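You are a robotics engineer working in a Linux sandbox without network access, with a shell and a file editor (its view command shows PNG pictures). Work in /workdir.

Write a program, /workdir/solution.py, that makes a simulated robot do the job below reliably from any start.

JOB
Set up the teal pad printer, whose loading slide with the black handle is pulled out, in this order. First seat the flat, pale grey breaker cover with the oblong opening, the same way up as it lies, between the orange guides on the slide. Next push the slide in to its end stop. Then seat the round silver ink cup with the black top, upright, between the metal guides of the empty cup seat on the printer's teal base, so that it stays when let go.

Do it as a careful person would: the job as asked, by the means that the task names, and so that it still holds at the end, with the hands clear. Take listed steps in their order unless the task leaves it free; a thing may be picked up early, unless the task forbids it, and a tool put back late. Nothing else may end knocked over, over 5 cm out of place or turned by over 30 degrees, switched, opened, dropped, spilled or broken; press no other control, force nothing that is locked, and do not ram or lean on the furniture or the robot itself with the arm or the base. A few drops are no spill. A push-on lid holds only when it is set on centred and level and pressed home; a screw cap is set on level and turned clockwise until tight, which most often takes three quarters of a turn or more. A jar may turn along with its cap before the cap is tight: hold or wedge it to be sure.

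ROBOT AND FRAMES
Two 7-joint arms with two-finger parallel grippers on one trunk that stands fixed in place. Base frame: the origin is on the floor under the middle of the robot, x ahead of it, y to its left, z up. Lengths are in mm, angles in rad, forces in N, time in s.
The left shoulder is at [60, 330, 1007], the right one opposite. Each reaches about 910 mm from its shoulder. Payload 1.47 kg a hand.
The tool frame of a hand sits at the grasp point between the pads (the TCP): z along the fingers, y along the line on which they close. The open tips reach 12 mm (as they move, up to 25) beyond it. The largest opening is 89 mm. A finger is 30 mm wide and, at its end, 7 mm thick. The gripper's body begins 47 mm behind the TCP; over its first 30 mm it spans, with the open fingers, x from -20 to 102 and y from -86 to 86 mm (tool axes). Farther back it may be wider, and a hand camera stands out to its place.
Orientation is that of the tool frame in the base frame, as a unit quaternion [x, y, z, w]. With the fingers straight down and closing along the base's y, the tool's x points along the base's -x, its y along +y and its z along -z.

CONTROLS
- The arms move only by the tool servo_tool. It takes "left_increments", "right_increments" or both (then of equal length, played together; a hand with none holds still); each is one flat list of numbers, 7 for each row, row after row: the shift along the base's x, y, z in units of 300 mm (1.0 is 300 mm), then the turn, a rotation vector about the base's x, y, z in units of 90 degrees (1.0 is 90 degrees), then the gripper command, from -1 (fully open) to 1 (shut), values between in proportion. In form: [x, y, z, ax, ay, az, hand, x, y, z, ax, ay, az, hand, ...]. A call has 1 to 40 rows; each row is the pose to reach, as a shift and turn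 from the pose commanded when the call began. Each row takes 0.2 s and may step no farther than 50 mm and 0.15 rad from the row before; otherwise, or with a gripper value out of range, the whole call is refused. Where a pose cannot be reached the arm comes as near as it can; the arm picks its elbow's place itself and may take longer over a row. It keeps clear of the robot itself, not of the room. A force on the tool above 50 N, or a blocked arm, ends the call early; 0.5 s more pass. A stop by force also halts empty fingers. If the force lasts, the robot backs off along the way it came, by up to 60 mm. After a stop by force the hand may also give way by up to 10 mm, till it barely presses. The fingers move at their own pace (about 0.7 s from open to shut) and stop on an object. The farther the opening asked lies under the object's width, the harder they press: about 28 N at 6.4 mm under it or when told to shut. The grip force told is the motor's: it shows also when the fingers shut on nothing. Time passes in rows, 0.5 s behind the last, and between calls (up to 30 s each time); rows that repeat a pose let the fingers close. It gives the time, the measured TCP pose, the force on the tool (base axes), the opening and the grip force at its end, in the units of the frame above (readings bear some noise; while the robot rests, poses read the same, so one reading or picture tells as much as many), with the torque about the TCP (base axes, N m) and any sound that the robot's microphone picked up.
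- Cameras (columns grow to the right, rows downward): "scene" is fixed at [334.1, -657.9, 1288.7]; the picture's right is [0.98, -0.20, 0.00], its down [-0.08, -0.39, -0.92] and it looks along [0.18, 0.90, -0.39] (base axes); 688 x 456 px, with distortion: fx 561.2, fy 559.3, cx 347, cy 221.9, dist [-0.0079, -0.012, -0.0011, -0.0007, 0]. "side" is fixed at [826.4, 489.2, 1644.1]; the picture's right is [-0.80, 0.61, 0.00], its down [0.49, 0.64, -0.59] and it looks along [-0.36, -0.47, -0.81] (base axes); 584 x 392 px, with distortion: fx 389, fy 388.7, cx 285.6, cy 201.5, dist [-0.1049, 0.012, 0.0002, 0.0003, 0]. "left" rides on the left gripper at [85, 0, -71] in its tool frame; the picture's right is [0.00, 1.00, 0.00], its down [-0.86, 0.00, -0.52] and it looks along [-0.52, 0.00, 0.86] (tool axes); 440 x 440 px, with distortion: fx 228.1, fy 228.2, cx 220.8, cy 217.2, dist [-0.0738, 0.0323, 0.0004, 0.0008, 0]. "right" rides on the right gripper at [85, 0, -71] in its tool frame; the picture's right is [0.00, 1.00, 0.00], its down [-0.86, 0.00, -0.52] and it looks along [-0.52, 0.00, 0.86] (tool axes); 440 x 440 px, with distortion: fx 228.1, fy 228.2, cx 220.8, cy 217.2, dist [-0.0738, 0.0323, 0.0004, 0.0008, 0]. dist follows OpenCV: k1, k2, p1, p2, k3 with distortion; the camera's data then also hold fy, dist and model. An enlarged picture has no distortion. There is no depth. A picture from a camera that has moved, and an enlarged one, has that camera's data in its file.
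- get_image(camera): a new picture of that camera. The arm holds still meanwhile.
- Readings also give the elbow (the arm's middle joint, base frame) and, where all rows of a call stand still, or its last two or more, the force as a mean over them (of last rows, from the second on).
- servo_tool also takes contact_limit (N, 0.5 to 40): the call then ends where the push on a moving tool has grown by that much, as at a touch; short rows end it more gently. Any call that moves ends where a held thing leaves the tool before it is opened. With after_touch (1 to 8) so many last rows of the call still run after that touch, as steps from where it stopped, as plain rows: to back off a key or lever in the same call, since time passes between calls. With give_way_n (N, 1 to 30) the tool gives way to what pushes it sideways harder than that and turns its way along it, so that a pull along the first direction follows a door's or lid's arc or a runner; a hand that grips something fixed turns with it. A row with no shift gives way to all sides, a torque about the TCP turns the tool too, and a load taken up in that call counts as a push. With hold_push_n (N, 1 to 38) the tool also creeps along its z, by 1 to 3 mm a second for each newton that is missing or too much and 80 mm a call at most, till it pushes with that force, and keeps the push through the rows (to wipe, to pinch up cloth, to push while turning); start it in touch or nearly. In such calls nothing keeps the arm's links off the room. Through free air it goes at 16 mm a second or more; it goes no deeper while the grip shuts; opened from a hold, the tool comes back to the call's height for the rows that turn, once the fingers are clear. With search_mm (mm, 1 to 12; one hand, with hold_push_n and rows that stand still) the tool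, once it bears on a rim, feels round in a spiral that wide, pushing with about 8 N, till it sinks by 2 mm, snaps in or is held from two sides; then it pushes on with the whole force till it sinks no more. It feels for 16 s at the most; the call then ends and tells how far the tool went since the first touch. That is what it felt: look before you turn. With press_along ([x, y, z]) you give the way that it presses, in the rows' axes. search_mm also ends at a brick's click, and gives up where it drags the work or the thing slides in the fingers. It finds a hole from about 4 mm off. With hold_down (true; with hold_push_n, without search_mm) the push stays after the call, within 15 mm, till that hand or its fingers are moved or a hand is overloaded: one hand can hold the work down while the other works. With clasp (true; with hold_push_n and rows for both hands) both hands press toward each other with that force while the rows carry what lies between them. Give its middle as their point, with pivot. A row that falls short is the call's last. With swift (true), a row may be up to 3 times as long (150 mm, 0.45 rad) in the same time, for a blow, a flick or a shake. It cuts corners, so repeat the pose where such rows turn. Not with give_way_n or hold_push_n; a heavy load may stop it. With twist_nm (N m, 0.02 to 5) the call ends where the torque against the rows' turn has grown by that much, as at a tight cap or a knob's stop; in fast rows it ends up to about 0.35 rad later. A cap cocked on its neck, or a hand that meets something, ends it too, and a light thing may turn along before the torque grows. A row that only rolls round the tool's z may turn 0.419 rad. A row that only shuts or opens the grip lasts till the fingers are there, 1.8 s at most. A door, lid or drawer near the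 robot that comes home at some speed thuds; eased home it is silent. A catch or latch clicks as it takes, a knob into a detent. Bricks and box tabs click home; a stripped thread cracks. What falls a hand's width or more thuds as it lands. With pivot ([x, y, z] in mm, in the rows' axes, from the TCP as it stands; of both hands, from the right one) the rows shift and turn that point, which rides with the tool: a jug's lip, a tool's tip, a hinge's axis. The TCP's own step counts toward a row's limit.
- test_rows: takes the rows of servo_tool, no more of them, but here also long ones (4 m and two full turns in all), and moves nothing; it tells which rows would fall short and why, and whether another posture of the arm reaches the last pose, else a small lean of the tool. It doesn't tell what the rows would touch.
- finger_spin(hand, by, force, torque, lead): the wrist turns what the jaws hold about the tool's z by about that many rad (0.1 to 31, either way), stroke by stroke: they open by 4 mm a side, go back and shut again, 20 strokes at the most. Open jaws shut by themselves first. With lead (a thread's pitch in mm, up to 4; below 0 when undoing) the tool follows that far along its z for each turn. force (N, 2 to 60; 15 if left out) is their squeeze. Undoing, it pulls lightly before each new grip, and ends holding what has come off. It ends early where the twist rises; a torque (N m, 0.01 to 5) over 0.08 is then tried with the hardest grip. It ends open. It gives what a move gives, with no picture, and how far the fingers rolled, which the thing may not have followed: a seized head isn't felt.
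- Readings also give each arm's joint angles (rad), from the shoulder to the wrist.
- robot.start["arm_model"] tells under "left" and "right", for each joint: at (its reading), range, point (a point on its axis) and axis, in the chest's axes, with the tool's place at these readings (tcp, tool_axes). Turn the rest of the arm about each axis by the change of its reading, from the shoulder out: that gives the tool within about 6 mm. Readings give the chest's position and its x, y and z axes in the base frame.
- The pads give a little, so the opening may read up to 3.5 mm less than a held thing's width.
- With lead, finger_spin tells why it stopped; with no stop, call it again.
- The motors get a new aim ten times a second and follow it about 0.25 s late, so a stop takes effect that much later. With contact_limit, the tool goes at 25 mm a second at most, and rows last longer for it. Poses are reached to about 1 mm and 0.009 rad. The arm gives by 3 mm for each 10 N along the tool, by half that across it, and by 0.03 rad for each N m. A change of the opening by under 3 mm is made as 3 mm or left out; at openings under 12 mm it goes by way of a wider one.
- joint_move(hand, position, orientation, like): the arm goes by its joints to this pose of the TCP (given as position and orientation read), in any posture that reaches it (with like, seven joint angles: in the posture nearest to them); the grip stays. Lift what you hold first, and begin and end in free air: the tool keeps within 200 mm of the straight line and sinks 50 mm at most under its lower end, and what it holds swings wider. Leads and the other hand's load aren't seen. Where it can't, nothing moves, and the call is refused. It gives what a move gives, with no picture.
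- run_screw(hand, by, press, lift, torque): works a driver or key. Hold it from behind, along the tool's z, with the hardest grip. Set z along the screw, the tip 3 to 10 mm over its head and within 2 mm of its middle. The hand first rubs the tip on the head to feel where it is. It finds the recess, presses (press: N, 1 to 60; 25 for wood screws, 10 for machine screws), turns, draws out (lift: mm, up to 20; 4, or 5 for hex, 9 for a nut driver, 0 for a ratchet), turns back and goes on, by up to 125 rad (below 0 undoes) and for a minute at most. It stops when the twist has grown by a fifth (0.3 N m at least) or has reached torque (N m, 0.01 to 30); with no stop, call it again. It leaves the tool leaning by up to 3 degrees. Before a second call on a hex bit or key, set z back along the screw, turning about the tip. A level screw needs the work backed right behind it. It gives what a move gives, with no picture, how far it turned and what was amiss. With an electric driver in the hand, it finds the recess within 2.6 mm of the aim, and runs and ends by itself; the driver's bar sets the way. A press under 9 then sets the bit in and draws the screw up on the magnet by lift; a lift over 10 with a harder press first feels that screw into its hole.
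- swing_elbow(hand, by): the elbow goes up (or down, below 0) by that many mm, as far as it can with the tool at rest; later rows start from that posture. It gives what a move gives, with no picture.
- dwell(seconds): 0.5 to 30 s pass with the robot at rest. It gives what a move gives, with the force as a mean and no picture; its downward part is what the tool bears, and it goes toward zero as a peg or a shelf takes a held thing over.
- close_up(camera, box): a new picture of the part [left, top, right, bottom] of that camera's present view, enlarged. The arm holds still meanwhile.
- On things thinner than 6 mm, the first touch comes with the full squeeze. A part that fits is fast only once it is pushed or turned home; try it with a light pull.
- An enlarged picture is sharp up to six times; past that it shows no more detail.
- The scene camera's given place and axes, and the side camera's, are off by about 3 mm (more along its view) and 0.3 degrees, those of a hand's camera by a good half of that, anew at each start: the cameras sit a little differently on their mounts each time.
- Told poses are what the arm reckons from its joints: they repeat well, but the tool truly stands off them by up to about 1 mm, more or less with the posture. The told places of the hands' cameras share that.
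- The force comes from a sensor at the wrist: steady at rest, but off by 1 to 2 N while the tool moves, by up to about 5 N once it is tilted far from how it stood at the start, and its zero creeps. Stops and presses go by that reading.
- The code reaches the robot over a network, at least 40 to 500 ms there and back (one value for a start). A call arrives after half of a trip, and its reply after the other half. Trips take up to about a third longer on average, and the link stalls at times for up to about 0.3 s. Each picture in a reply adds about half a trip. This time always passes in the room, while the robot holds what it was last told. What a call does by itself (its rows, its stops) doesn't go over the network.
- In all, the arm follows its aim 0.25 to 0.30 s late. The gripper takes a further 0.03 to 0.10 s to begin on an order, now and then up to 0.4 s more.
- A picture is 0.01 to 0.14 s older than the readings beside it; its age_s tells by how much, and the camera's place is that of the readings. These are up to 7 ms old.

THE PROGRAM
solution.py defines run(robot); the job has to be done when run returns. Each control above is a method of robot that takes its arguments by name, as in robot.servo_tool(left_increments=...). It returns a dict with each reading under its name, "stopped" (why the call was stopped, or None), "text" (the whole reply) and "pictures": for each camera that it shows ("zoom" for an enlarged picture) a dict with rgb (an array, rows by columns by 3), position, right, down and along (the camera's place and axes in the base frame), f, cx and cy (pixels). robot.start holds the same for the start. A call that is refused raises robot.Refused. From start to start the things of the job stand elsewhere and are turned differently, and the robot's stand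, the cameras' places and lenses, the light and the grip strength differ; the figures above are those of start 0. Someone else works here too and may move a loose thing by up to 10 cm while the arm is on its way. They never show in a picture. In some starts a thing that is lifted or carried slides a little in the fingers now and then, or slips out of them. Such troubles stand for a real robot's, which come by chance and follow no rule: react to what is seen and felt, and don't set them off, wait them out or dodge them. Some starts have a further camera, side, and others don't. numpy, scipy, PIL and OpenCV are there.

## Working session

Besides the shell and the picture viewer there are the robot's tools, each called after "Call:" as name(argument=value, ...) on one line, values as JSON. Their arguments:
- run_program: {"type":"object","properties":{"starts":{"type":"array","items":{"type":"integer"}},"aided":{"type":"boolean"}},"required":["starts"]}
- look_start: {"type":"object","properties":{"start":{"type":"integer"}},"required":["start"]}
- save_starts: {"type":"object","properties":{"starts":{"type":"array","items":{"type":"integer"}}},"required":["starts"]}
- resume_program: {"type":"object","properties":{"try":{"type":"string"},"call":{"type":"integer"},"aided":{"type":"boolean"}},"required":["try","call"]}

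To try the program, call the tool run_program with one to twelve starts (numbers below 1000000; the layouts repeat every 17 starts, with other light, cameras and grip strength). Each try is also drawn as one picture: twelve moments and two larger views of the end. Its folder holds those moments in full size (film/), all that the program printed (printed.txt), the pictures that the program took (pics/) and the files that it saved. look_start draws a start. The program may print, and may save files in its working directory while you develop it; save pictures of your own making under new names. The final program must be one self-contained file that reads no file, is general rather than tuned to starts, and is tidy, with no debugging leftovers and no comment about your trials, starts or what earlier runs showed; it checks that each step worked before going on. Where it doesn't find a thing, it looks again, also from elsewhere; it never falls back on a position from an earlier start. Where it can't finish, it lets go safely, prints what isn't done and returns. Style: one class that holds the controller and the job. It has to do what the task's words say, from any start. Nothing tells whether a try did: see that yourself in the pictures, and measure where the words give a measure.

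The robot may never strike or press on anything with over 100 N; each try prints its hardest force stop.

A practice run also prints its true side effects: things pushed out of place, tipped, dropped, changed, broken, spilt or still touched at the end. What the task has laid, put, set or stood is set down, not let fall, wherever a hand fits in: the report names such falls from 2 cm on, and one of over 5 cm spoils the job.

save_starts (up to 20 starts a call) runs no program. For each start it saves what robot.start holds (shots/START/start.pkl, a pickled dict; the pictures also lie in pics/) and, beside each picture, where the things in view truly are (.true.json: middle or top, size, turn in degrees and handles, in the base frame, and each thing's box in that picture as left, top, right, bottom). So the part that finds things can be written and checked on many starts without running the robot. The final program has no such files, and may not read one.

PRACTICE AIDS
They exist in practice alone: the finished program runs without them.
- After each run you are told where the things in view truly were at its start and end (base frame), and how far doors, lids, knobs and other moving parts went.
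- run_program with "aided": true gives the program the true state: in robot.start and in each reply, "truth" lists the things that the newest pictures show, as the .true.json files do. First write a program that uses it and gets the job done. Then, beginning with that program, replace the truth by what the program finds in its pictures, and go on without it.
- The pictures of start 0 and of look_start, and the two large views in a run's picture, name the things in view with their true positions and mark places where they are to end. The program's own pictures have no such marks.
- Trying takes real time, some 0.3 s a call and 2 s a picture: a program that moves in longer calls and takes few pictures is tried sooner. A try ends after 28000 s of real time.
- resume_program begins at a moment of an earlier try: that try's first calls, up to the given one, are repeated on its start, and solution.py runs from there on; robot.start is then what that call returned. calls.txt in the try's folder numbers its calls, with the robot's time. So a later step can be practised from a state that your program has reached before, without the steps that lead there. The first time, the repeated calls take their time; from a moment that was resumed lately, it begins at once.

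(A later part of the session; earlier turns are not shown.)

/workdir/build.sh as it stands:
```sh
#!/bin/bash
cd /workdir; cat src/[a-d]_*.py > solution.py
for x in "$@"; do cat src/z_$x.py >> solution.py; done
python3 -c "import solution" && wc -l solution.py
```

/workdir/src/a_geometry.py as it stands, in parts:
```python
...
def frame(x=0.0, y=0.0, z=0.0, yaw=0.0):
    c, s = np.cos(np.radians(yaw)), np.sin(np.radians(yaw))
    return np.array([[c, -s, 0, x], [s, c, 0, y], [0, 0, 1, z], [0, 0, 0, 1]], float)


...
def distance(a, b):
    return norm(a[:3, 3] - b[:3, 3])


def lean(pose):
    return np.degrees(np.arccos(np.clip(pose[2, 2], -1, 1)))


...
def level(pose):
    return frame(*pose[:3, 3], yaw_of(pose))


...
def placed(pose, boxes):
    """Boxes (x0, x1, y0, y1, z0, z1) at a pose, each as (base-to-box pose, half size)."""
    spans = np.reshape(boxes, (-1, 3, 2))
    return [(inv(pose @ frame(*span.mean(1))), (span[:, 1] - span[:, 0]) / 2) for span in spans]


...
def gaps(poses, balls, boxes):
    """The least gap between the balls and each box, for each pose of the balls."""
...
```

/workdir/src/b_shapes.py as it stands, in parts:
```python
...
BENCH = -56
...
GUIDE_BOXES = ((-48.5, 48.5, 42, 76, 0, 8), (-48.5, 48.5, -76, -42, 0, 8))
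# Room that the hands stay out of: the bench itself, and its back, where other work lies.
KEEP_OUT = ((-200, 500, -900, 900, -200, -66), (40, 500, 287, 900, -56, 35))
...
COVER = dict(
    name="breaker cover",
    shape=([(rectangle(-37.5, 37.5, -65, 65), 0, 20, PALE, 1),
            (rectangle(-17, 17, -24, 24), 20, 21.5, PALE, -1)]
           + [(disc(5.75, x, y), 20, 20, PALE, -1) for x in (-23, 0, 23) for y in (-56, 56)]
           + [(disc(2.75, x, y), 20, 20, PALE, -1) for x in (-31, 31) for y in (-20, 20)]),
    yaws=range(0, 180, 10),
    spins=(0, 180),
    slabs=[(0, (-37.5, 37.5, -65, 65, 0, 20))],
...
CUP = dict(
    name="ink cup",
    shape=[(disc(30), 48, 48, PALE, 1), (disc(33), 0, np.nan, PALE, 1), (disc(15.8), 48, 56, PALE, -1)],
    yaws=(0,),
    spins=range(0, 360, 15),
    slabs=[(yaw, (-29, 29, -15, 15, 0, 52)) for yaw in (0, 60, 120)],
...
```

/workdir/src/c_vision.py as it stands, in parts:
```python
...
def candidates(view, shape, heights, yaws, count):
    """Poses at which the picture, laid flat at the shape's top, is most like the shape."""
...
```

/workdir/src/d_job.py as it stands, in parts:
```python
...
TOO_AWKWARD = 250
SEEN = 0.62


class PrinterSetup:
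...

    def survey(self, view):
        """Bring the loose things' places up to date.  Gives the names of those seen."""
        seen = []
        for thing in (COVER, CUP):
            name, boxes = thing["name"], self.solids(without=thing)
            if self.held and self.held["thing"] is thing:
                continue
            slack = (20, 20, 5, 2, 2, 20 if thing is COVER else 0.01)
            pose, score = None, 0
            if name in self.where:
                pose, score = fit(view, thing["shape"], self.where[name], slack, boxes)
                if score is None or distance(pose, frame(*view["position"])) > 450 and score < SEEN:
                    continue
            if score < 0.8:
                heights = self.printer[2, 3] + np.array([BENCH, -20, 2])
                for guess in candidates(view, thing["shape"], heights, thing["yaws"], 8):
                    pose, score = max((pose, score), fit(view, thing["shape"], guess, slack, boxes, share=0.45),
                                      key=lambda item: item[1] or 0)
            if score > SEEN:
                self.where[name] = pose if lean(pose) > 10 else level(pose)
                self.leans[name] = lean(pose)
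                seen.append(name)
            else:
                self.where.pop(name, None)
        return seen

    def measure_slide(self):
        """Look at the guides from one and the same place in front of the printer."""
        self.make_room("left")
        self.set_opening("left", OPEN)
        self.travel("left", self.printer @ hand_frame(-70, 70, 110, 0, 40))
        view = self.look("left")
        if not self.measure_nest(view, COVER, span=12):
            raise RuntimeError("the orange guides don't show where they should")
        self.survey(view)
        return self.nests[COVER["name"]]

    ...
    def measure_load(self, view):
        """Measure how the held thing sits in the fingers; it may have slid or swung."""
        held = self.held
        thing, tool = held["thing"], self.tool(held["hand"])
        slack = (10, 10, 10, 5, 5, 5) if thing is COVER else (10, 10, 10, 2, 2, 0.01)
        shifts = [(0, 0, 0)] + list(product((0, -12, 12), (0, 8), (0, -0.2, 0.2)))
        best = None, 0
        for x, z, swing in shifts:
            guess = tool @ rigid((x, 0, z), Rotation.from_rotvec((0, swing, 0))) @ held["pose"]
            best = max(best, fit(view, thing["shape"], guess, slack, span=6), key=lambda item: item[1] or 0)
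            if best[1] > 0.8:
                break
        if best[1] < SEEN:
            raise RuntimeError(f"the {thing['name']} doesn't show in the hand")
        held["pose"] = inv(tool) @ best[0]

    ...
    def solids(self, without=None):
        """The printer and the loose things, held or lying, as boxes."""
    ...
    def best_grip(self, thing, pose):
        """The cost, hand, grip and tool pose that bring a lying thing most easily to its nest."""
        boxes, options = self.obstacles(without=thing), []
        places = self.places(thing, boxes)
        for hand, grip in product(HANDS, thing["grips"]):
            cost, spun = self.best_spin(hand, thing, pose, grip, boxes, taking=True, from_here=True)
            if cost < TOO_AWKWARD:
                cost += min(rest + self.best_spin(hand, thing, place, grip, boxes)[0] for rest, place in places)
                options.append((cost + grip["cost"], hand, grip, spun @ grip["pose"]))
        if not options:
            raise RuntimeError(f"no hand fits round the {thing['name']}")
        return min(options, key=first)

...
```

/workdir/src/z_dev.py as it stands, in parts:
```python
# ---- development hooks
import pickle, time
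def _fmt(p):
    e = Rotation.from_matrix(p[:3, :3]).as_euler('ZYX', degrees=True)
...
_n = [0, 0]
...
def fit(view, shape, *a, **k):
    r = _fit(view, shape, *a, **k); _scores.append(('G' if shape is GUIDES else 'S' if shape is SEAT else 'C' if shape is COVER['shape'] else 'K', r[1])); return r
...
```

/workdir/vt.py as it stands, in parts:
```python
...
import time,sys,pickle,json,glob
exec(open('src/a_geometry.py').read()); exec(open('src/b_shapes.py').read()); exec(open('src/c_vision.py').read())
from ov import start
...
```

```bash
cd /workdir && ls runs/009_start1 runs/009_start1/film; head -c 1500 runs/009_start1/calls.txt; cat summ.py; grep -E "survey|nest|load" runs/009_start0/printed.txt | cut -c1-200; head -20 runs/009_start2/printed.txt | cut -c1-250
```

```text
runs/009_start1:
calls.txt
film
film.png
look01.pkl
look02.pkl
look03.pkl
look04.pkl
look05.pkl
look06.pkl
look07.pkl
look08.pkl
look09.pkl
look10.pkl
look11.pkl
look12.pkl
look13.pkl
look14.pkl
look15.pkl
look16.pkl
look17.pkl
look18.pkl
pics
printed.txt
solution.py

runs/009_start1/film:
00_0s.png
01_16s.png
02_33s.png
03_51s.png
04_66s.png
05_79s.png
06_95s.png
07_112s.png
08_126s.png
09_157s.png
10_178s.png
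11_194s.png
1 4.9 s servo_tool
2 7.9 s servo_tool
3 12.9 s servo_tool
4 16.2 s servo_tool
5 16.5 s get_image
6 24.3 s servo_tool
7 24.5 s get_image
8 28.4 s servo_tool
9 32.6 s servo_tool
10 32.9 s get_image
11 34.9 s servo_tool
12 39.5 s servo_tool
13 39.7 s get_image
14 41.6 s servo_tool
15 43.5 s servo_tool
16 45.6 s servo_tool
17 45.8 s get_image
18 47.4 s servo_tool
19 49.4 s servo_tool
20 51.0 s servo_tool
21 53.0 s servo_tool
22 53.2 s get_image
23 58.6 s servo_tool
24 63.0 s servo_tool
25 63.2 s get_image
26 65.6 s servo_tool
27 70.2 s servo_tool
28 70.4 s get_image
29 72.1 s servo_tool
30 73.9 s servo_tool
31 79.2 s servo_tool
32 81.2 s servo_tool
33 83.2 s servo_tool
34 83.4 s get_image
35 87.6 s servo_tool
36 87.8 s get_image
37 90.3 s servo_tool
38 94.8 s servo_tool
39 95.1 s get_image
40 97.0 s servo_tool
41 98.7 s servo_tool
42 104.1 s servo_tool
43 107.5 s servo_tool
44 109.2 s servo_tool
45 109.5 s get_image
46 112.3 s servo_tool
47 115.2 s servo_tool
48 116.8 s servo_tool
49 118.8 s servo_tool
50 119.0 s get_image
51 121.1 s servo_tool
52 126.2 s servo_tool
53 128.0 s servo_tool
54 129.4 s servo_tool
55 131.9 s servo_tool
56 140.5 s servo_tool
57 143.7 s servo_tool
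58 145.3 s servo_tool
59 147.1 s servo_tool
60 149.1 s servo_tool
61 153.9 s servo_tool
62 154.1 s get_image
63 157.5 s servo_tool
64 159.7 s servo_tool
65 159.9 s get_image
66 163.0 s servo_tool
67 167.6 s servo_tool
68 167.9 s get_image
69 169.8 s servo_tool
70 171.6 s servo_tool
71 175.8 s servo_tool
72 178import json,glob,pickle,sys
import numpy as np
for s in map(int,sys.argv[1:]):
    T={}
    for f in glob.glob(f'shots/{s}/pics/*.true.json'):
        for t in json.load(open(f))['things']: T[t['name']]=t
    st=pickle.load(open(f'shots/{s}/start.pkl','rb'))
    print('---',s,list(st['pictures']),'L',st['left_position'],'R',st['right_position'],'chest',st['chest position'],'scene',st['pictures']['scene']['position'])
    for n,t in T.items():
        if 'button' in n or 'switch' in n: print('  ',n,t['centre']); continue
        print('  ',n,{k:v for k,v in t.items() if k not in('name','box','moves')})
survey [('breaker cover', '( 588.8 -149.8  818.4 |   98.1   0.0   0.0)', 0.7), ('ink cup', '( 518.3  312.5  820.3 |    0.0   0.0   0.0)', 1.2)] unknown: []  G[87 87 38 44 44 41 41 37] C[95 53 26 - 12 
nest True ( 639.2   44.3  876.7 |    0.1   0.0  -0.0)  G[91]
survey [('breaker cover', '( 587.6 -149.4  819.8 |   97.9   0.0   0.0)', 0.2), ('ink cup', '( 517.7  311.1  820.8 |    0.0   0.0   0.0)', 0.4)] unknown: []  C[84] K[91] 0.0s
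survey [('breaker cover', '( 586.3 -145.9  821.1 |   97.7   0.0   0.0)', 0.1)] unknown: []  C[100] K[-] 0.0s
survey [('breaker cover', '( 586.6 -145.9  820.9 |   97.7   0.0   0.0)', 0.1)] unknown: []  C[100] K[-] 0.0s
load ( 527.5 -145.9  831.9 | -179.9   0.2  -0.1) in tool [31.6 -1.7 34.2]  C[100]
survey [('breaker cover', '( 530.1 -145.6  820.9 | -179.9   0.0   0.0)', 0.2)] unknown: []  C[100] K[-] 0.0s
survey [('breaker cover', '( 530.2 -145.8  821.2 | -179.9   0.0   0.0)', 0.2)] unknown: []  C[100] K[-] 0.0s
survey [('breaker cover', '( 530.1 -145.7  820.9 | -179.9   0.0   0.0)', 0.1)] unknown: []  C[100] K[-] 0.0s
load ( 637.2   15.1  899.7 |  179.9  -0.2   0.1) in tool [-1.4 -1.9 26.7]  C[90]
nest True ( 638.0   43.4  875.9 |   -0.1   0.0  -0.0)  G[56]
survey [('breaker cover', '( 638.4   43.9  876.8 |  179.8   0.0   0.0)', 0.1)] unknown: []  C[99] K[-] 0.0s
nest True ( 638.1   43.8  876.1 |    0.1   0.0   0.0)  G[84]
nest True ( 768.6   44.8  877.7 |    0.1   0.0   0.0)  G[86]
survey [('breaker cover', '( 770.6   44.7  876.6 |  179.7   0.0   0.0)', 0.2), ('ink cup', '( 518.0  311.7  820.5 |    0.0   0.0   0.0)', 0.2)] unknown: []  C[80] K[92] 0.0s
survey [('ink cup', '( 518.5  310.8  820.6 |    0.0   0.0   0.0)', 0.1)] unknown: []  C[-] K[100] 0.0s
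survey [('ink cup', '( 518.1  310.8  820.5 |    0.0   0.0   0.0)', 0.1)] unknown: []  C[-] K[93] 0.0s
load ( 778.5  249.5  894.1 |    0.2   0.3  -0.4) in tool [-19.7   0.7  32.3]  K[86]
nest True ( 779.2  249.8  870.7 |   -0.1   0.0   0.0)  S[100]
survey [('ink cup', '( 780.0  249.5  869.9 |   -0.3   0.0   0.0)', 0.2)] unknown: ['breaker cover']  C[39 - 0 - 16 - 0 11 -] K[86] 1.2s
nest True ( 778.7  249.6  870.8 |    0.1   0.0   0.0)  S[100]
  #1   4.9s r n21 ( 367.4 -302.9 1133.9 | f  60.1 t 16.5) err 0.2 0.004  w88.8 F [0.3, 0.3, -0.1] J [0.5, -0.8, -0.4, 2.2, -0.0, 1.5, -0.8] e1255  
  #2   7.9s r n11 ( 380.3 -359.9 1130.3 | f   0.1 t 25.4) err 0.4 0.008  w88.8 F [0.4, 0.2, 0.2] J [0.1, -0.9, -0.1, 2.4, -0.1, 1.2, 0.0] e1232  
  #3  12.9s l n21 ( 398.7   94.0 1120.9 | f -67.5 t 22.0) err 0.5 0.003  w88.8 F [0.1, 0.2, -0.2] J [0.8, -0.5, -0.3, 2.2, 0.1, 1.1, -0.6] e1290  
  #4  16.3s l n13 ( 419.4   59.2 1109.7 | f   0.2 t 34.9) err 1.0 0.004  w88.8 F [-1.1, -0.2, -0.6] J [0.3, -0.5, 0.4, 2.3, -0.3, 0.9, 0.9] e1290  
  #5 look 1 left
survey [('breaker cover', '( 754.5  315.7  857.6 |   88.0   0.0   0.0)', 0.7), ('ink cup', '( 482.3  -81.8  821.2 |   -0.0   0.0   0.0)', 0.4)] unknown: []  G[87 87 43 43 44 41 38 89] C[63 58 38 - 27 28 12 -] K[96 36 14 17 15 17 21 8] 1.5s
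route left [('( 570.7   65.3  987.9 | f  -0.5 t 40.0)', 76)] 0.0s
  #6  24.0s l n6 ( 571.1   65.5  988.1 | f  -0.9 t 39.9) err 0.5 0.008  w88.8 F [-1.4, -0.4, -0.8] J [0.1, 0.0, 0.4, 2.2, -0.8, 0.4, 1.2] e1297  
  #7 look 2 left
nest True ( 640.0   -3.9  877.3 |   -0.1   0.0   0.0)  G[86]
survey [('breaker cover', '( 753.1  317.5  859.6 |   87.7   0.0   0.0)', 0.4)] unknown: []  C[70 - - 30 8 - 15 20 7] K[-] 1.2s
Trying to seat the breaker cover: no hand fits round the breaker cover
Trying to seat the breaker cover: no hand fits round the breaker cover
Trying to seat the breaker cover: no hand fits round the breaker cover
Trying to seat the breaker cover: no hand fits round the breaker cover
Trying to seat the breaker cover: no hand fits round the breaker cover
Trying to seat the breaker cover: no hand fits round the breaker cover
Trying to seat the breaker cover: no hand fits round the breaker cover
Trying to seat the breaker cover: no hand fits round the breaker cover
route left [('( 380.0  360.0 1130.0 | f  -0.0 t 25.0)', 77)] 0.0s
```

```bash
cd /workdir && python3 - <<'E'
import re
p='src/d_job.py'; s=open(p).read()
old=s[s.index('    def survey(self, view):'):s.index('    def measure_slide(self):')]
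new='''    def survey(self, view):
        """Bring the loose things' places up to date.  Gives the names of those seen."""
        seen = []
        for thing in (COVER, CUP):
            name, boxes = thing["name"], self.solids(without=thing)
            if self.held and self.held["thing"] is thing:
                continue
            pose, score = None, 0
            if name in self.where:
                pose, score = fit(view, thing["shape"], self.where[name], thing["slack"], boxes)
                if score is None or distance(pose, frame(*view["position"])) > 450 and score < SEEN:
                    continue
                score *= score > SEEN and self.is_borne(pose, boxes)
            if score < SURE:
                heights = self.printer[2, 3] + np.array([BENCH, -20, 2])
                for guess in candidates(view, thing["shape"], heights, thing["yaws"], 8):
                    other, merit = fit(view, thing["shape"], guess, thing["slack"], boxes, share=0.45)
                    if (merit or 0) > max(score, FOUND) and self.is_borne(other, boxes):
                        pose, score = other, merit
            if score:
                self.where[name] = pose if lean(pose) > 10 else level(pose)
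                self.leans[name] = lean(pose)
                seen.append(name)
            else:
                self.where.pop(name, None)
        return seen

    def is_borne(self, pose, boxes):
        """Whether the bench or one of the boxes is there to bear a thing in this pose."""
        gap = gaps(pose, np.zeros((1, 4)), boxes + placed(self.printer, BENCH_BOX)).min()
        return -10 < gap < 12 + 65 * np.sin(np.radians(lean(pose)))

'''
s=s.replace(old,new)
s=s.replace("SEEN = 0.62\n","SEEN, FOUND, SURE = 0.62, 0.7, 0.8      # scores: of a thing where it was, of one elsewhere, of no doubt\n")
s=s.replace('''        if not options:
            raise RuntimeError(f"no hand''','''        if not options:
            del self.where[thing["name"]]
            raise RuntimeError(f"no hand''')
s=s.replace("if best[1] > 0.8:","if best[1] > SURE:")
open(p,'w').write(s)
p='src/b_shapes.py'; s=open(p).read()
s=s.replace("# Room that the hands","BENCH_BOX = (-200, 500, -900, 900, -200, BENCH)\n# Room that the hands")
s=s.replace("    yaws=range(0, 180, 10),\n","    slack=(20, 20, 5, 2, 2, 20),\n    yaws=range(0, 180, 10),\n")
s=s.replace("    yaws=(0,),\n","    slack=(20, 20, 5, 2, 2, 0.01),\n    yaws=(0,),\n")
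open(p,'w').write(s)
p='src/z_dev.py'; s=open(p).read()
s=s.replace("import pickle, time\n","""import pickle, time, builtins, os
_LOG = [None]
def print(*a, **k):
    if os.environ.get('DEVOUT'): return builtins.print(*a, **k)
    if _LOG[0] is None: _LOG[0] = open('log.txt', 'w')
    builtins.print(*a, **k, file=_LOG[0], flush=True)
    if str(a[0]).startswith(('Trying', 'Not done', 'The printer')): builtins.print('#%d' % _n[0], *a)
""")
open(p,'w').write(s)
E
./build.sh dev
```

```text
954 solution.py
```

Call:
run_program(starts=[2,3,4,5,6,7])

```text
start 2: the program ran to its end; ended at 157 s after 60 calls; force stops 0; side effects: none; picture: runs/010_start2/film.png
truly, at the start (base frame, mm): blank breaker cover middle [574.0, -308.0, 830.0], turned 14.0 degrees; pad printer fixture top [640.0, -6.0, 876.0], turned -90.0 degrees; pad printer loading slide middle [605.0, -6.0, 872.0], slid to 130.0 (shut 0.0, open 130.0); ink cup middle [483.0, -82.0, 848.0], turned -92.0 degrees; ink cup seat top [780.0, 200.0, 870.0], turned -90.0 degrees; pad printer power switch middle [675.0, -146.0, 905.0], turned to 0.0 degrees (shut 0.0, open 90.0); pad printer print button middle [681.0, -234.0, 905.0], slid to -0.0 (shut 0.0, open 2.0); pad printer printing pad middle [770.0, 30.0, 1000.0], slid to -0.0 (shut 0.0, open 70.0)
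truly, at the end (base frame, mm): blank breaker cover middle [771.0, -5.0, 886.0], turned 178.0 degrees; pad printer fixture top [770.0, -6.0, 876.0], turned -90.0 degrees; pad printer loading slide middle [735.0, -6.0, 872.0], slid to -0.0 (shut 0.0, open 130.0); ink cup middle [781.0, 200.0, 898.0], turned -93.0 degrees; ink cup seat top [780.0, 200.0, 870.0], turned -90.0 degrees; lens cloth middle [554.0, 498.0, 821.0], its own corners [[476.0, 561.0, 824.0], [491.0, 424.0, 821.0], [628.0, 436.0, 824.0], [613.0, 573.0, 821.0]], 100% lying open; pad printer print button middle [681.0, -234.0, 905.0], slid to -0.0 (shut 0.0, open 2.0); pad printer power switch middle [675.0, -146.0, 905.0], turned to 0.0 degrees (shut 0.0, open 90.0); thirty-two amp unmarked breaker handle middle [741.0, 313.0, 893.0], turned to -18.0 degrees (shut -18.0, open 18.0); hundred twenty-five amp unmarked breaker handle middle [741.0, 423.0, 893.0], turned to -18.0 degrees (shut -18.0, open 18.0)
truly, parts that move: pad printer loading slide slides from 0 (shut) to 130 (open) mm: 130 at the start, -0 to 130 on the way, -0 at the end; pad printer power switch turns from 0 (shut) to 90 (open) degrees: 0 at the start, 0 to 0 on the way, 0 at the end; pad printer print button slides from 0 (shut) to 2 (open) mm: -0 at the start, -0 to -0 on the way, -0 at the end; pad printer printing pad slides from 0 (shut) to 70 (open) mm: -0 at the start, -0 to -0 on the way, -0 at the end; thirty-two amp unmarked breaker handle turns from -18 (shut) to 18 (open) degrees: -18 at the start, -18 to -18 on the way, -18 at the end; hundred twenty-five amp unmarked breaker handle turns from -18 (shut) to 18 (open) degrees: -18 at the start, -18 to -18 on the way, -18 at the end; sixty-three amp breaker handle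 turns from -18 (shut) to 18 (open) degrees: -18 at the start, -18 to -18 on the way, -18 at the end
#60 The printer is set up.

start 3: the program ran to its end; ended at 174 s after 77 calls; force stops 0; side effects: none; picture: runs/010_start3/film.png
truly, at the start (base frame, mm): blank breaker cover middle [543.0, -93.0, 830.0], turned 122.0 degrees; pad printer fixture top [640.0, 44.0, 876.0], turned -90.0 degrees; pad printer loading slide middle [605.0, 44.0, 872.0], slid to 130.0 (shut 0.0, open 130.0); ink cup middle [493.0, 371.0, 848.0], turned 4.0 degrees; ink cup seat top [780.0, 250.0, 870.0], turned -90.0 degrees; pad printer power switch middle [675.0, -96.0, 905.0], turned to 0.0 degrees (shut 0.0, open 90.0); pad printer print button middle [681.0, -184.0, 905.0], slid to -0.0 (shut 0.0, open 2.0); pad printer printing pad middle [770.0, 80.0, 1000.0], slid to -0.0 (shut 0.0, open 70.0)
truly, at the end (base frame, mm): blank breaker cover middle [772.0, 44.0, 886.0], turned -179.0 degrees; pad printer fixture top [770.0, 44.0, 876.0], turned -90.0 degrees; pad printer loading slide middle [735.0, 44.0, 872.0], slid to -0.0 (shut 0.0, open 130.0); ink cup middle [781.0, 250.0, 898.0], turned 5.0 degrees; ink cup seat top [780.0, 250.0, 870.0], turned -90.0 degrees; lens cloth middle [554.0, 548.0, 821.0], its own corners [[476.0, 611.0, 824.0], [491.0, 474.0, 821.0], [628.0, 486.0, 824.0], [613.0, 623.0, 821.0]], 100% lying open; pad printer print button middle [681.0, -184.0, 905.0], slid to -0.0 (shut 0.0, open 2.0); thirty-two amp unmarked breaker handle middle [741.0, 368.0, 893.0], turned to -18.0 degrees (shut -18.0, open 18.0); hundred twenty-five amp unmarked breaker handle middle [741.0, 478.0, 893.0], turned to -18.0 degrees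 (shut -18.0, open 18.0)
truly, parts that move: pad printer loading slide slides from 0 (shut) to 130 (open) mm: 130 at the start, -0 to 130 on the way, -0 at the end; pad printer power switch turns from 0 (shut) to 90 (open) degrees: 0 at the start, 0 to 0 on the way, 0 at the end; pad printer print button slides from 0 (shut) to 2 (open) mm: -0 at the start, -0 to -0 on the way, -0 at the end; pad printer printing pad slides from 0 (shut) to 70 (open) mm: -0 at the start, -0 to -0 on the way, -0 at the end; thirty-two amp unmarked breaker handle turns from -18 (shut) to 18 (open) degrees: -18 at the start, -18 to -18 on the way, -18 at the end; hundred twenty-five amp unmarked breaker handle turns from -18 (shut) to 18 (open) degrees: -18 at the start, -18 to -18 on the way, -18 at the end; laser marker mark button slides from 0 (shut) to 2 (open) mm: -0 at the start, -0 to -0 on the way, -0 at the end; sixty-three amp breaker handle turns from -18 (shut) to 18 (open) degrees: -18 at the start, -18 to -18 on the way, -18 at the end
#77 The printer is set up.

start 4: the program ran to its end; ended at 179 s after 79 calls; force stops 0; side effects: none; picture: runs/010_start4/film.png
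truly, at the start (base frame, mm): blank breaker cover middle [618.0, -102.0, 830.0], turned -41.0 degrees; pad printer fixture top [690.0, 94.0, 876.0], turned -90.0 degrees; pad printer loading slide middle [655.0, 94.0, 872.0], slid to 130.0 (shut 0.0, open 130.0); ink cup middle [539.0, 353.0, 848.0], turned -5.0 degrees; ink cup seat top [830.0, 300.0, 870.0], turned -90.0 degrees; pad printer power switch middle [725.0, -46.0, 905.0], turned to 0.0 degrees (shut 0.0, open 90.0)
truly, at the end (base frame, mm): blank breaker cover middle [822.0, 94.0, 886.0], turned 0.0 degrees; pad printer fixture top [820.0, 94.0, 876.0], turned -90.0 degrees; pad printer loading slide middle [785.0, 94.0, 872.0], slid to -0.0 (shut 0.0, open 130.0); ink cup middle [831.0, 299.0, 898.0], turned -4.0 degrees; ink cup seat top [830.0, 300.0, 870.0], turned -90.0 degrees; lens cloth middle [604.0, 598.0, 821.0], its own corners [[526.0, 661.0, 824.0], [541.0, 524.0, 821.0], [678.0, 536.0, 824.0], [663.0, 673.0, 821.0]], 100% lying open
truly, parts that move: pad printer loading slide slides from 0 (shut) to 130 (open) mm: 130 at the start, -0 to 130 on the way, -0 at the end; pad printer power switch turns from 0 (shut) to 90 (open) degrees: 0 at the start, 0 to 0 on the way, 0 at the end; pad printer print button slides from 0 (shut) to 2 (open) mm: -0 at the start, -0 to -0 on the way, -0 at the end; pad printer printing pad slides from 0 (shut) to 70 (open) mm: -0 at the start, -0 to -0 on the way, -0 at the end; thirty-two amp unmarked breaker handle turns from -18 (shut) to 18 (open) degrees: -18 at the start, -18 to -18 on the way, -18 at the end; hundred twenty-five amp unmarked breaker handle turns from -18 (shut) to 18 (open) degrees: -18 at the start, -18 to -18 on the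 way, -18 at the end
#13 Trying to seat the breaker cover: a finger touched something on its way round the breaker cover
#79 The printer is set up.

start 5: the program ran to its end; ended at 172 s after 69 calls; force stops 0; side effects: none; picture: runs/010_start5/film.png
truly, at the start (base frame, mm): blank breaker cover middle [541.0, -315.0, 830.0], turned -177.0 degrees; pad printer fixture top [640.0, 44.0, 876.0], turned -90.0 degrees; pad printer loading slide middle [605.0, 44.0, 872.0], slid to 130.0 (shut 0.0, open 130.0); ink cup middle [508.0, 177.0, 848.0], turned -29.0 degrees; ink cup seat top [780.0, 250.0, 870.0], turned -90.0 degrees; pad printer power switch middle [675.0, -96.0, 905.0], turned to 0.0 degrees (shut 0.0, open 90.0); pad printer print button middle [681.0, -184.0, 905.0], slid to -0.0 (shut 0.0, open 2.0)
truly, at the end (base frame, mm): blank breaker cover middle [773.0, 44.0, 886.0], turned 0.0 degrees; pad printer fixture top [770.0, 44.0, 876.0], turned -90.0 degrees; pad printer loading slide middle [735.0, 44.0, 872.0], slid to -0.0 (shut 0.0, open 130.0); ink cup middle [781.0, 251.0, 898.0], turned -27.0 degrees; ink cup seat top [780.0, 250.0, 870.0], turned -90.0 degrees; lens cloth middle [554.0, 548.0, 821.0], its own corners [[476.0, 611.0, 824.0], [491.0, 474.0, 821.0], [628.0, 486.0, 824.0], [613.0, 623.0, 821.0]], 100% lying open; pad printer print button middle [681.0, -184.0, 905.0], slid to -0.0 (shut 0.0, open 2.0)
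truly, parts that move: pad printer loading slide slides from 0 (shut) to 130 (open) mm: 130 at the start, -0 to 130 on the way, -0 at the end; pad printer power switch turns from 0 (shut) to 90 (open) degrees: 0 at the start, 0 to 0 on the way, 0 at the end; pad printer print button slides from 0 (shut) to 2 (open) mm: -0 at the start, -0 to -0 on the way, -0 at the end; pad printer printing pad slides from 0 (shut) to 70 (open) mm: -0 at the start, -0 to -0 on the way, -0 at the end; thirty-two amp unmarked breaker handle turns from -18 (shut) to 18 (open) degrees: -18 at the start, -18 to -18 on the way, -18 at the end
#51 Trying to seat the ink cup: the ink cup slipped out of the fingers
#69 The printer is set up.

start 6: the program ran to its end; ended at 140 s after 58 calls; force stops 0; side effects: none; picture: runs/010_start6/film.png
truly, at the start (base frame, mm): blank breaker cover middle [549.0, -189.0, 830.0], turned 71.0 degrees; pad printer fixture top [640.0, 45.0, 876.0], turned -90.0 degrees; pad printer loading slide middle [605.0, 45.0, 872.0], slid to 130.0 (shut 0.0, open 130.0); ink cup middle [552.0, 392.0, 848.0], turned 103.0 degrees; ink cup seat top [780.0, 250.0, 870.0], turned -90.0 degrees; pad printer power switch middle [675.0, -96.0, 905.0], turned to 0.0 degrees (shut 0.0, open 90.0); pad printer print button middle [681.0, -184.0, 905.0], slid to -0.0 (shut 0.0, open 2.0); pad printer printing pad middle [770.0, 80.0, 1000.0], slid to -0.0 (shut 0.0, open 70.0)
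truly, at the end (base frame, mm): blank breaker cover middle [773.0, 45.0, 886.0], turned 180.0 degrees; pad printer fixture top [770.0, 45.0, 876.0], turned -90.0 degrees; pad printer loading slide middle [735.0, 45.0, 872.0], slid to -0.0 (shut 0.0, open 130.0); ink cup middle [781.0, 250.0, 898.0], turned 102.0 degrees; ink cup seat top [780.0, 250.0, 870.0], turned -90.0 degrees; lens cloth middle [554.0, 548.0, 821.0], its own corners [[476.0, 611.0, 824.0], [491.0, 474.0, 821.0], [628.0, 486.0, 824.0], [613.0, 623.0, 821.0]], 100% lying open; pad printer print button middle [681.0, -184.0, 905.0], slid to -0.0 (shut 0.0, open 2.0); thirty-two amp unmarked breaker handle middle [741.0, 387.0, 893.0], turned to -18.0 degrees (shut -18.0, open 18.0)
truly, parts that move: pad printer loading slide slides from 0 (shut) to 130 (open) mm: 130 at the start, -0 to 130 on the way, -0 at the end; pad printer power switch turns from 0 (shut) to 90 (open) degrees: 0 at the start, 0 to 0 on the way, 0 at the end; pad printer print button slides from 0 (shut) to 2 (open) mm: -0 at the start, -0 to -0 on the way, -0 at the end; pad printer printing pad slides from 0 (shut) to 70 (open) mm: -0 at the start, -0 to -0 on the way, -0 at the end; thirty-two amp unmarked breaker handle turns from -18 (shut) to 18 (open) degrees: -18 at the start, -18 to -18 on the way, -18 at the end; hundred twenty-five amp unmarked breaker handle turns from -18 (shut) to 18 (open) degrees: -18 at the start, -18 to -18 on the way, -18 at the end; laser marker mark button slides from 0 (shut) to 2 (open) mm: -0 at the start, -0 to -0 on the way, -0 at the end
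#58 The printer is set up.

start 7: the program ran to its end; ended at 312 s after 152 calls; force stops 0; side effects: none; picture: runs/010_start7/film.png
truly, at the start (base frame, mm): blank breaker cover middle [547.0, -177.0, 830.0], turned 126.0 degrees; pad printer fixture top [640.0, -6.0, 876.0], turned -90.0 degrees; pad printer loading slide middle [605.0, -6.0, 872.0], slid to 130.0 (shut 0.0, open 130.0); ink cup middle [486.0, 224.0, 848.0], turned -66.0 degrees; ink cup seat top [780.0, 200.0, 870.0], turned -90.0 degrees; pad printer power switch middle [675.0, -146.0, 905.0], turned to 0.0 degrees (shut 0.0, open 90.0); pad printer print button middle [681.0, -234.0, 905.0], slid to -0.0 (shut 0.0, open 2.0); pad printer printing pad middle [770.0, 30.0, 1000.0], slid to -0.0 (shut 0.0, open 70.0)
truly, at the end (base frame, mm): blank breaker cover middle [772.0, -5.0, 886.0], turned 179.0 degrees; pad printer fixture top [770.0, -6.0, 876.0], turned -90.0 degrees; pad printer loading slide middle [735.0, -6.0, 872.0], slid to -0.0 (shut 0.0, open 130.0); ink cup middle [648.0, 259.0, 851.0], turned 30.0 degrees; ink cup seat top [780.0, 200.0, 870.0], turned -90.0 degrees; lens cloth middle [554.0, 498.0, 821.0], its own corners [[476.0, 561.0, 824.0], [491.0, 424.0, 821.0], [628.0, 436.0, 824.0], [613.0, 573.0, 821.0]], 100% lying open; pad printer print button middle [681.0, -234.0, 905.0], slid to -0.0 (shut 0.0, open 2.0); pad printer power switch middle [675.0, -146.0, 905.0], turned to 0.0 degrees (shut 0.0, open 90.0); thirty-two amp unmarked breaker handle middle [741.0, 309.0, 893.0], turned to -18.0 degrees (shut -18.0, open 18.0); hundred twenty-five amp unmarked breaker handle middle [741.0, 419.0, 893.0], turned to -18.0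 degrees (shut -18.0, open 18.0)
truly, parts that move: pad printer loading slide slides from 0 (shut) to 130 (open) mm: 130 at the start, -0 to 130 on the way, -0 at the end; pad printer power switch turns from 0 (shut) to 90 (open) degrees: 0 at the start, 0 to 0 on the way, 0 at the end; pad printer print button slides from 0 (shut) to 2 (open) mm: -0 at the start, -0 to -0 on the way, -0 at the end; pad printer printing pad slides from 0 (shut) to 70 (open) mm: -0 at the start, -0 to -0 on the way, -0 at the end; thirty-two amp unmarked breaker handle turns from -18 (shut) to 18 (open) degrees: -18 at the start, -18 to -18 on the way, -18 at the end; hundred twenty-five amp unmarked breaker handle turns from -18 (shut) to 18 (open) degrees: -18 at the start, -18 to -18 on the way, -18 at the end; sixty-three amp breaker handle turns from -18 (shut) to 18 (open) degrees: -18 at the start, -18 to -18 on the way, -18 at the end
#52 Trying to seat the ink cup: the ink cup slipped out of the fingers
#67 Trying to seat the ink cup: the ink cup is nowhere to be seen
#81 Trying to seat the ink cup: the ink cup is nowhere to be seen
#95 Trying to seat the ink cup: the ink cup is nowhere to be seen
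#109 Trying to seat the ink cup: the ink cup is nowhere to be seen
#123 Trying to seat the ink cup: the ink cup is nowhere to be seen
#137 Trying to seat the ink cup: the ink cup is nowhere to be seen
#151 Trying to seat the ink cup: the ink cup is nowhere to be seen
#152 Not done: seat the ink cup
```

```bash
cd /workdir && grep -n -B12 -A6 "slipped" runs/010_start7/log.txt | cut -c1-220; echo; grep -n -B7 -A8 "slipped" runs/010_start5/log.txt | cut -c1-220; echo;  grep -n -B8 -A6 "touched" runs/010_start4/log.txt | cut -c1-220
```

```text
74-  #44 114.5s l n2 ( 451.7  225.7  915.6 | f  -0.1 t 30.0) err 0.6 0.004  w82.0 F [0.3, 0.7, 0.4] J [0.1, -0.4, 0.2, 2.8, -0.3, 0.2, 0.5] e1296  
75-  #45 119.2s l n19 ( 487.7  225.2  856.0 | f  -0.0 t 29.9) err 1.1 0.008 4 w82.0 F [0.2, 1.0, 0.5] J [-0.5, -0.1, 0.6, 2.7, -0.8, 0.0, 0.9] e1303  
76-  #46 look 12 left
77-survey [('ink cup', '( 487.1  225.2  817.3 |   -0.0   0.0   0.0)', 0.2)] unknown: []  C[-] K[87] 0.0s
78-  #47 121.6s l n3 ( 487.9  224.4  856.5 | f  -0.1 t 30.1) err 1.0 0.005  w59.5 F [-3.1, -0.8, 6.3] J [-0.5, -0.1, 0.6, 2.7, -0.8, 0.0, 1.0] e1303  
79-  #48 123.5s l n5 ( 487.4  225.8  867.6 | f  -0.1 t 30.0) err 1.7 0.003 10 w59.5 F [0.1, 0.8, -2.0] J [-0.3, -0.1, 0.5, 2.7, -0.6, 0.0, 0.8] e1304  
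80-place ( 780.4  203.3  867.2 |    0.4  -0.0  -0.0) True 1.1s
81-route left [('( 641.0  202.3  929.8 | f   0.4 t 29.9)', 22), ('( 781.0  203.3  929.8 | f   0.4 t 29.9)', 24)] 0.4s
82-  #49 127.8s l n10 ( 641.3  201.8  929.9 | f   0.3 t 30.0) err 0.5 0.004  w59.2 F [0.5, 0.9, -1.7] J [-0.3, 0.2, 0.5, 2.1, -0.6, 0.4, 0.7] e1283  
83-  #50 130.3s l n8 ( 775.6  203.0  929.3 | f   0.8 t 29.7) err 5.4 0.008  w0.0 F [0.1, 0.8, 0.3] J [-0.1, 0.6, 0.4, 1.5, -0.6, 0.6, 0.6] e1213 stopped in row 7 (left hand): the held thing left the tool; the commanded p
84-  #51 132.4s l n6 ( 775.6  203.1  999.6 | f   0.8 t 29.7) err 0.3 0.002  w0.0 F [0.1, 0.8, 0.3] J [-0.1, 0.6, 0.5, 1.4, -0.5, 0.7, 0.5] e1227  
85-  #52 134.4s l n3 ( 775.5  203.1  999.4 | f   0.8 t 29.7) err 0.2 0.000  w88.8 F [0.3, 0.7, 0.4] J [-0.1, 0.6, 0.5, 1.4, -0.5, 0.7, 0.5] e1226  
86:Trying to seat the ink cup: the ink cup slipped out of the fingers
87-  #53 look 13 left
88-survey [('breaker cover', '( 773.6   -2.5  872.8 |  179.4   0.0   0.0)', 0.4)] unknown: ['ink cup']  C[81] K[31 17 26 - 10 9 17 7] 0.2s
89-  #54 look 14 right
90-survey [] unknown: ['ink cup']  C[-] K[10 11 8 3 14 3 5 11] 0.2s
91-route left [('( 420.0   60.0 1110.0 | f  -0.0 t 35.0)', 24)] 0.0s
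92-  #55 139.1s l n11 ( 420.0   59.9 1110.1 | f  -0.1 t 34.9) err 0.1 0.006  w88.8 F [0.4, 0.7, 0.7] J [0.0, -0.6, 0.6, 2.3, -0.1, 0.9, 0.7] e1278  

76-  #47 126.2s l n3 ( 507.6  176.7  854.0 | f   0.1 t 29.7) err 0.3 0.011  w59.5 F [-0.1, -0.4, 0.1] J [0.6, 0.0, -0.4, 2.5, -1.0, 0.1, 1.2] e1298  
77-  #48 127.8s l n5 ( 508.0  176.1  866.3 | f   0.1 t 29.7) err 0.8 0.000 10 w59.5 F [0.1, -0.1, -2.1] J [0.6, -0.0, -0.4, 2.5, -0.9, 0.2, 1.1] e1300  
78-place ( 781.7  249.1  865.2 |   -0.3   0.0  -0.0) True 1.1s
79-route left [('( 641.9  250.3  927.3 | f  -0.1 t 30.3)', 23), ('( 781.9  249.5  927.3 | f  -0.1 t 30.3)', 24)] 0.4s
80-  #49 131.3s l n10 ( 620.7  237.2  917.0 | f  -0.1 t 30.1) err 27.0 0.005  w2.4 F [0.2, -0.2, 0.0] J [0.5, 0.1, -0.3, 2.3, -0.2, 0.2, 0.3] e1290 stopped in row 8 (left hand): the held thing left the tool; the commande
81-  #50 133.1s l n6 ( 620.4  237.4  987.4 | f   0.1 t 30.3) err 0.5 0.005  w0.0 F [0.0, 0.2, -0.5] J [0.5, 0.0, -0.3, 2.2, -0.2, 0.4, 0.3] e1299  
82-  #51 134.9s l n3 ( 620.4  237.5  987.1 | f   0.1 t 30.3) err 0.3 0.000  w88.8 F [0.0, 0.2, -0.5] J [0.5, 0.0, -0.3, 2.2, -0.2, 0.4, 0.3] e1299  
83:Trying to seat the ink cup: the ink cup slipped out of the fingers
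84-  #52 look 12 left
85-survey [('breaker cover', '( 773.0   43.0  871.9 |  179.7   0.0   0.0)', 0.1), ('ink cup', '( 577.5  211.1  815.2 |    0.0   0.0   0.0)', 1.0)] unknown: []  C[75 - - 12 20 5 5 9 -] K[98 70 10 6 - 9 3 8] 1.5s
86-grip 6 left (   0.0    0.0   38.0 | f  -0.0 t 30.0) ( 577.5  211.1  853.2 | f   0.0 t 30.0) 2.1s
87-  #53 140.0s l n3 ( 620.4  237.5  987.1 | f   0.1 t 30.3) err 0.0 0.000  w81.9 F [0.0, 0.2, -0.5] J [0.5, 0.0, -0.3, 2.2, -0.2, 0.4, 0.3] e1299  
88-route left [('( 542.5  211.1  913.8 | f   0.0 t 30.0)', 39)] 0.0s
89-  #54 141.4s l n4 ( 542.3  210.5  913.3 | f  -0.3 t 29.9) err 0.8 0.005  w81.9 F [-0.1, 0.4, -0.2] J [0.5, -0.1, -0.2, 2.5, -0.5, 0.2, 0.7] e1302  
90-  #55 look 13 left
91-survey [('ink cup', '( 578.4  210.4  815.8 |    0.0   0.0   0.0)', 0.0)] unknown: []  C[-] K[100] 0.0s

15-route right [('( 602.1 -119.2  912.6 | f  49.3 t 15.0)', 57)] 0.0s
16-  #9  29.8s r n11 ( 601.9 -119.2  912.4 | f  49.6 t 14.8) err 0.3 0.008  w88.7 F [0.0, -0.4, 0.3] J [0.1, 0.3, 0.2, 1.9, 0.1, 0.7, -0.6] e1273  
17-  #10 look 3 right
18-survey [('breaker cover', '( 619.3 -101.6  822.3 |  139.1   0.0   0.0)', 0.6)] unknown: ['ink cup']  C[100] K[19 27 7 21 15 19 3 19] 0.2s
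19-grip 134 right (  -0.0   -4.6   24.4 | f  90.0 t 15.0) ( 616.3 -105.1  846.7 | f  49.1 t 15.0) 0.8s
20-  #11  31.9s r n2 ( 604.1 -119.6  914.7 | f  49.0 t 15.2) err 1.0 0.005  w88.7 F [-0.2, 0.1, 0.1] J [0.1, 0.3, 0.2, 1.9, 0.1, 0.7, -0.6] e1273  
21-  #12  36.1s r n19 ( 615.5 -106.7  855.4 | f  49.1 t 14.9) err 8.9 0.007 4 w88.7 F [0.0, 0.1, 0.4] J [0.1, 0.4, 0.2, 1.9, 0.1, 0.6, -0.6] e1253 stopped in row 18 (right hand): the force on the tool changed by as much 
22-  #13  38.6s r n9 ( 602.6 -119.2  922.1 | f  49.1 t 15.0) err 1.5 0.003  w88.7 F [-0.1, -0.1, 0.1] J [0.1, 0.3, 0.2, 1.9, 0.1, 0.7, -0.6] e1276  
23:Trying to seat the breaker cover: a finger touched something on its way round the breaker cover
24-grip 135 right (  -0.0   -4.6   24.4 | f  90.0 t 15.0) ( 616.3 -105.1  846.7 | f  49.1 t 15.0) 0.8s
25-route right [('( 604.4 -118.8  914.3 | f  49.1 t 15.0)', 57)] 0.0s
26-  #14  40.4s r n2 ( 604.9 -119.2  914.2 | f  49.1 t 14.7) err 0.7 0.006  w88.7 F [0.0, 0.1, 0.2] J [0.1, 0.3, 0.2, 1.9, 0.1, 0.7, -0.6] e1272  
27-  #15 look 4 right
28-survey [('breaker cover', '( 611.1 -190.4  820.7 |  138.3   0.0   0.0)', 0.1)] unknown: ['ink cup']  C[11 92 90 8 3 15 7 12 7] K[12 18 9 7 20 4 3 4] 1.6s
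29-grip 129 right (  -0.0    0.0   21.1 | f  90.0 t  0.0) ( 611.1 -190.4  841.8 | f  48.3 t  0.0) 0.7s
```

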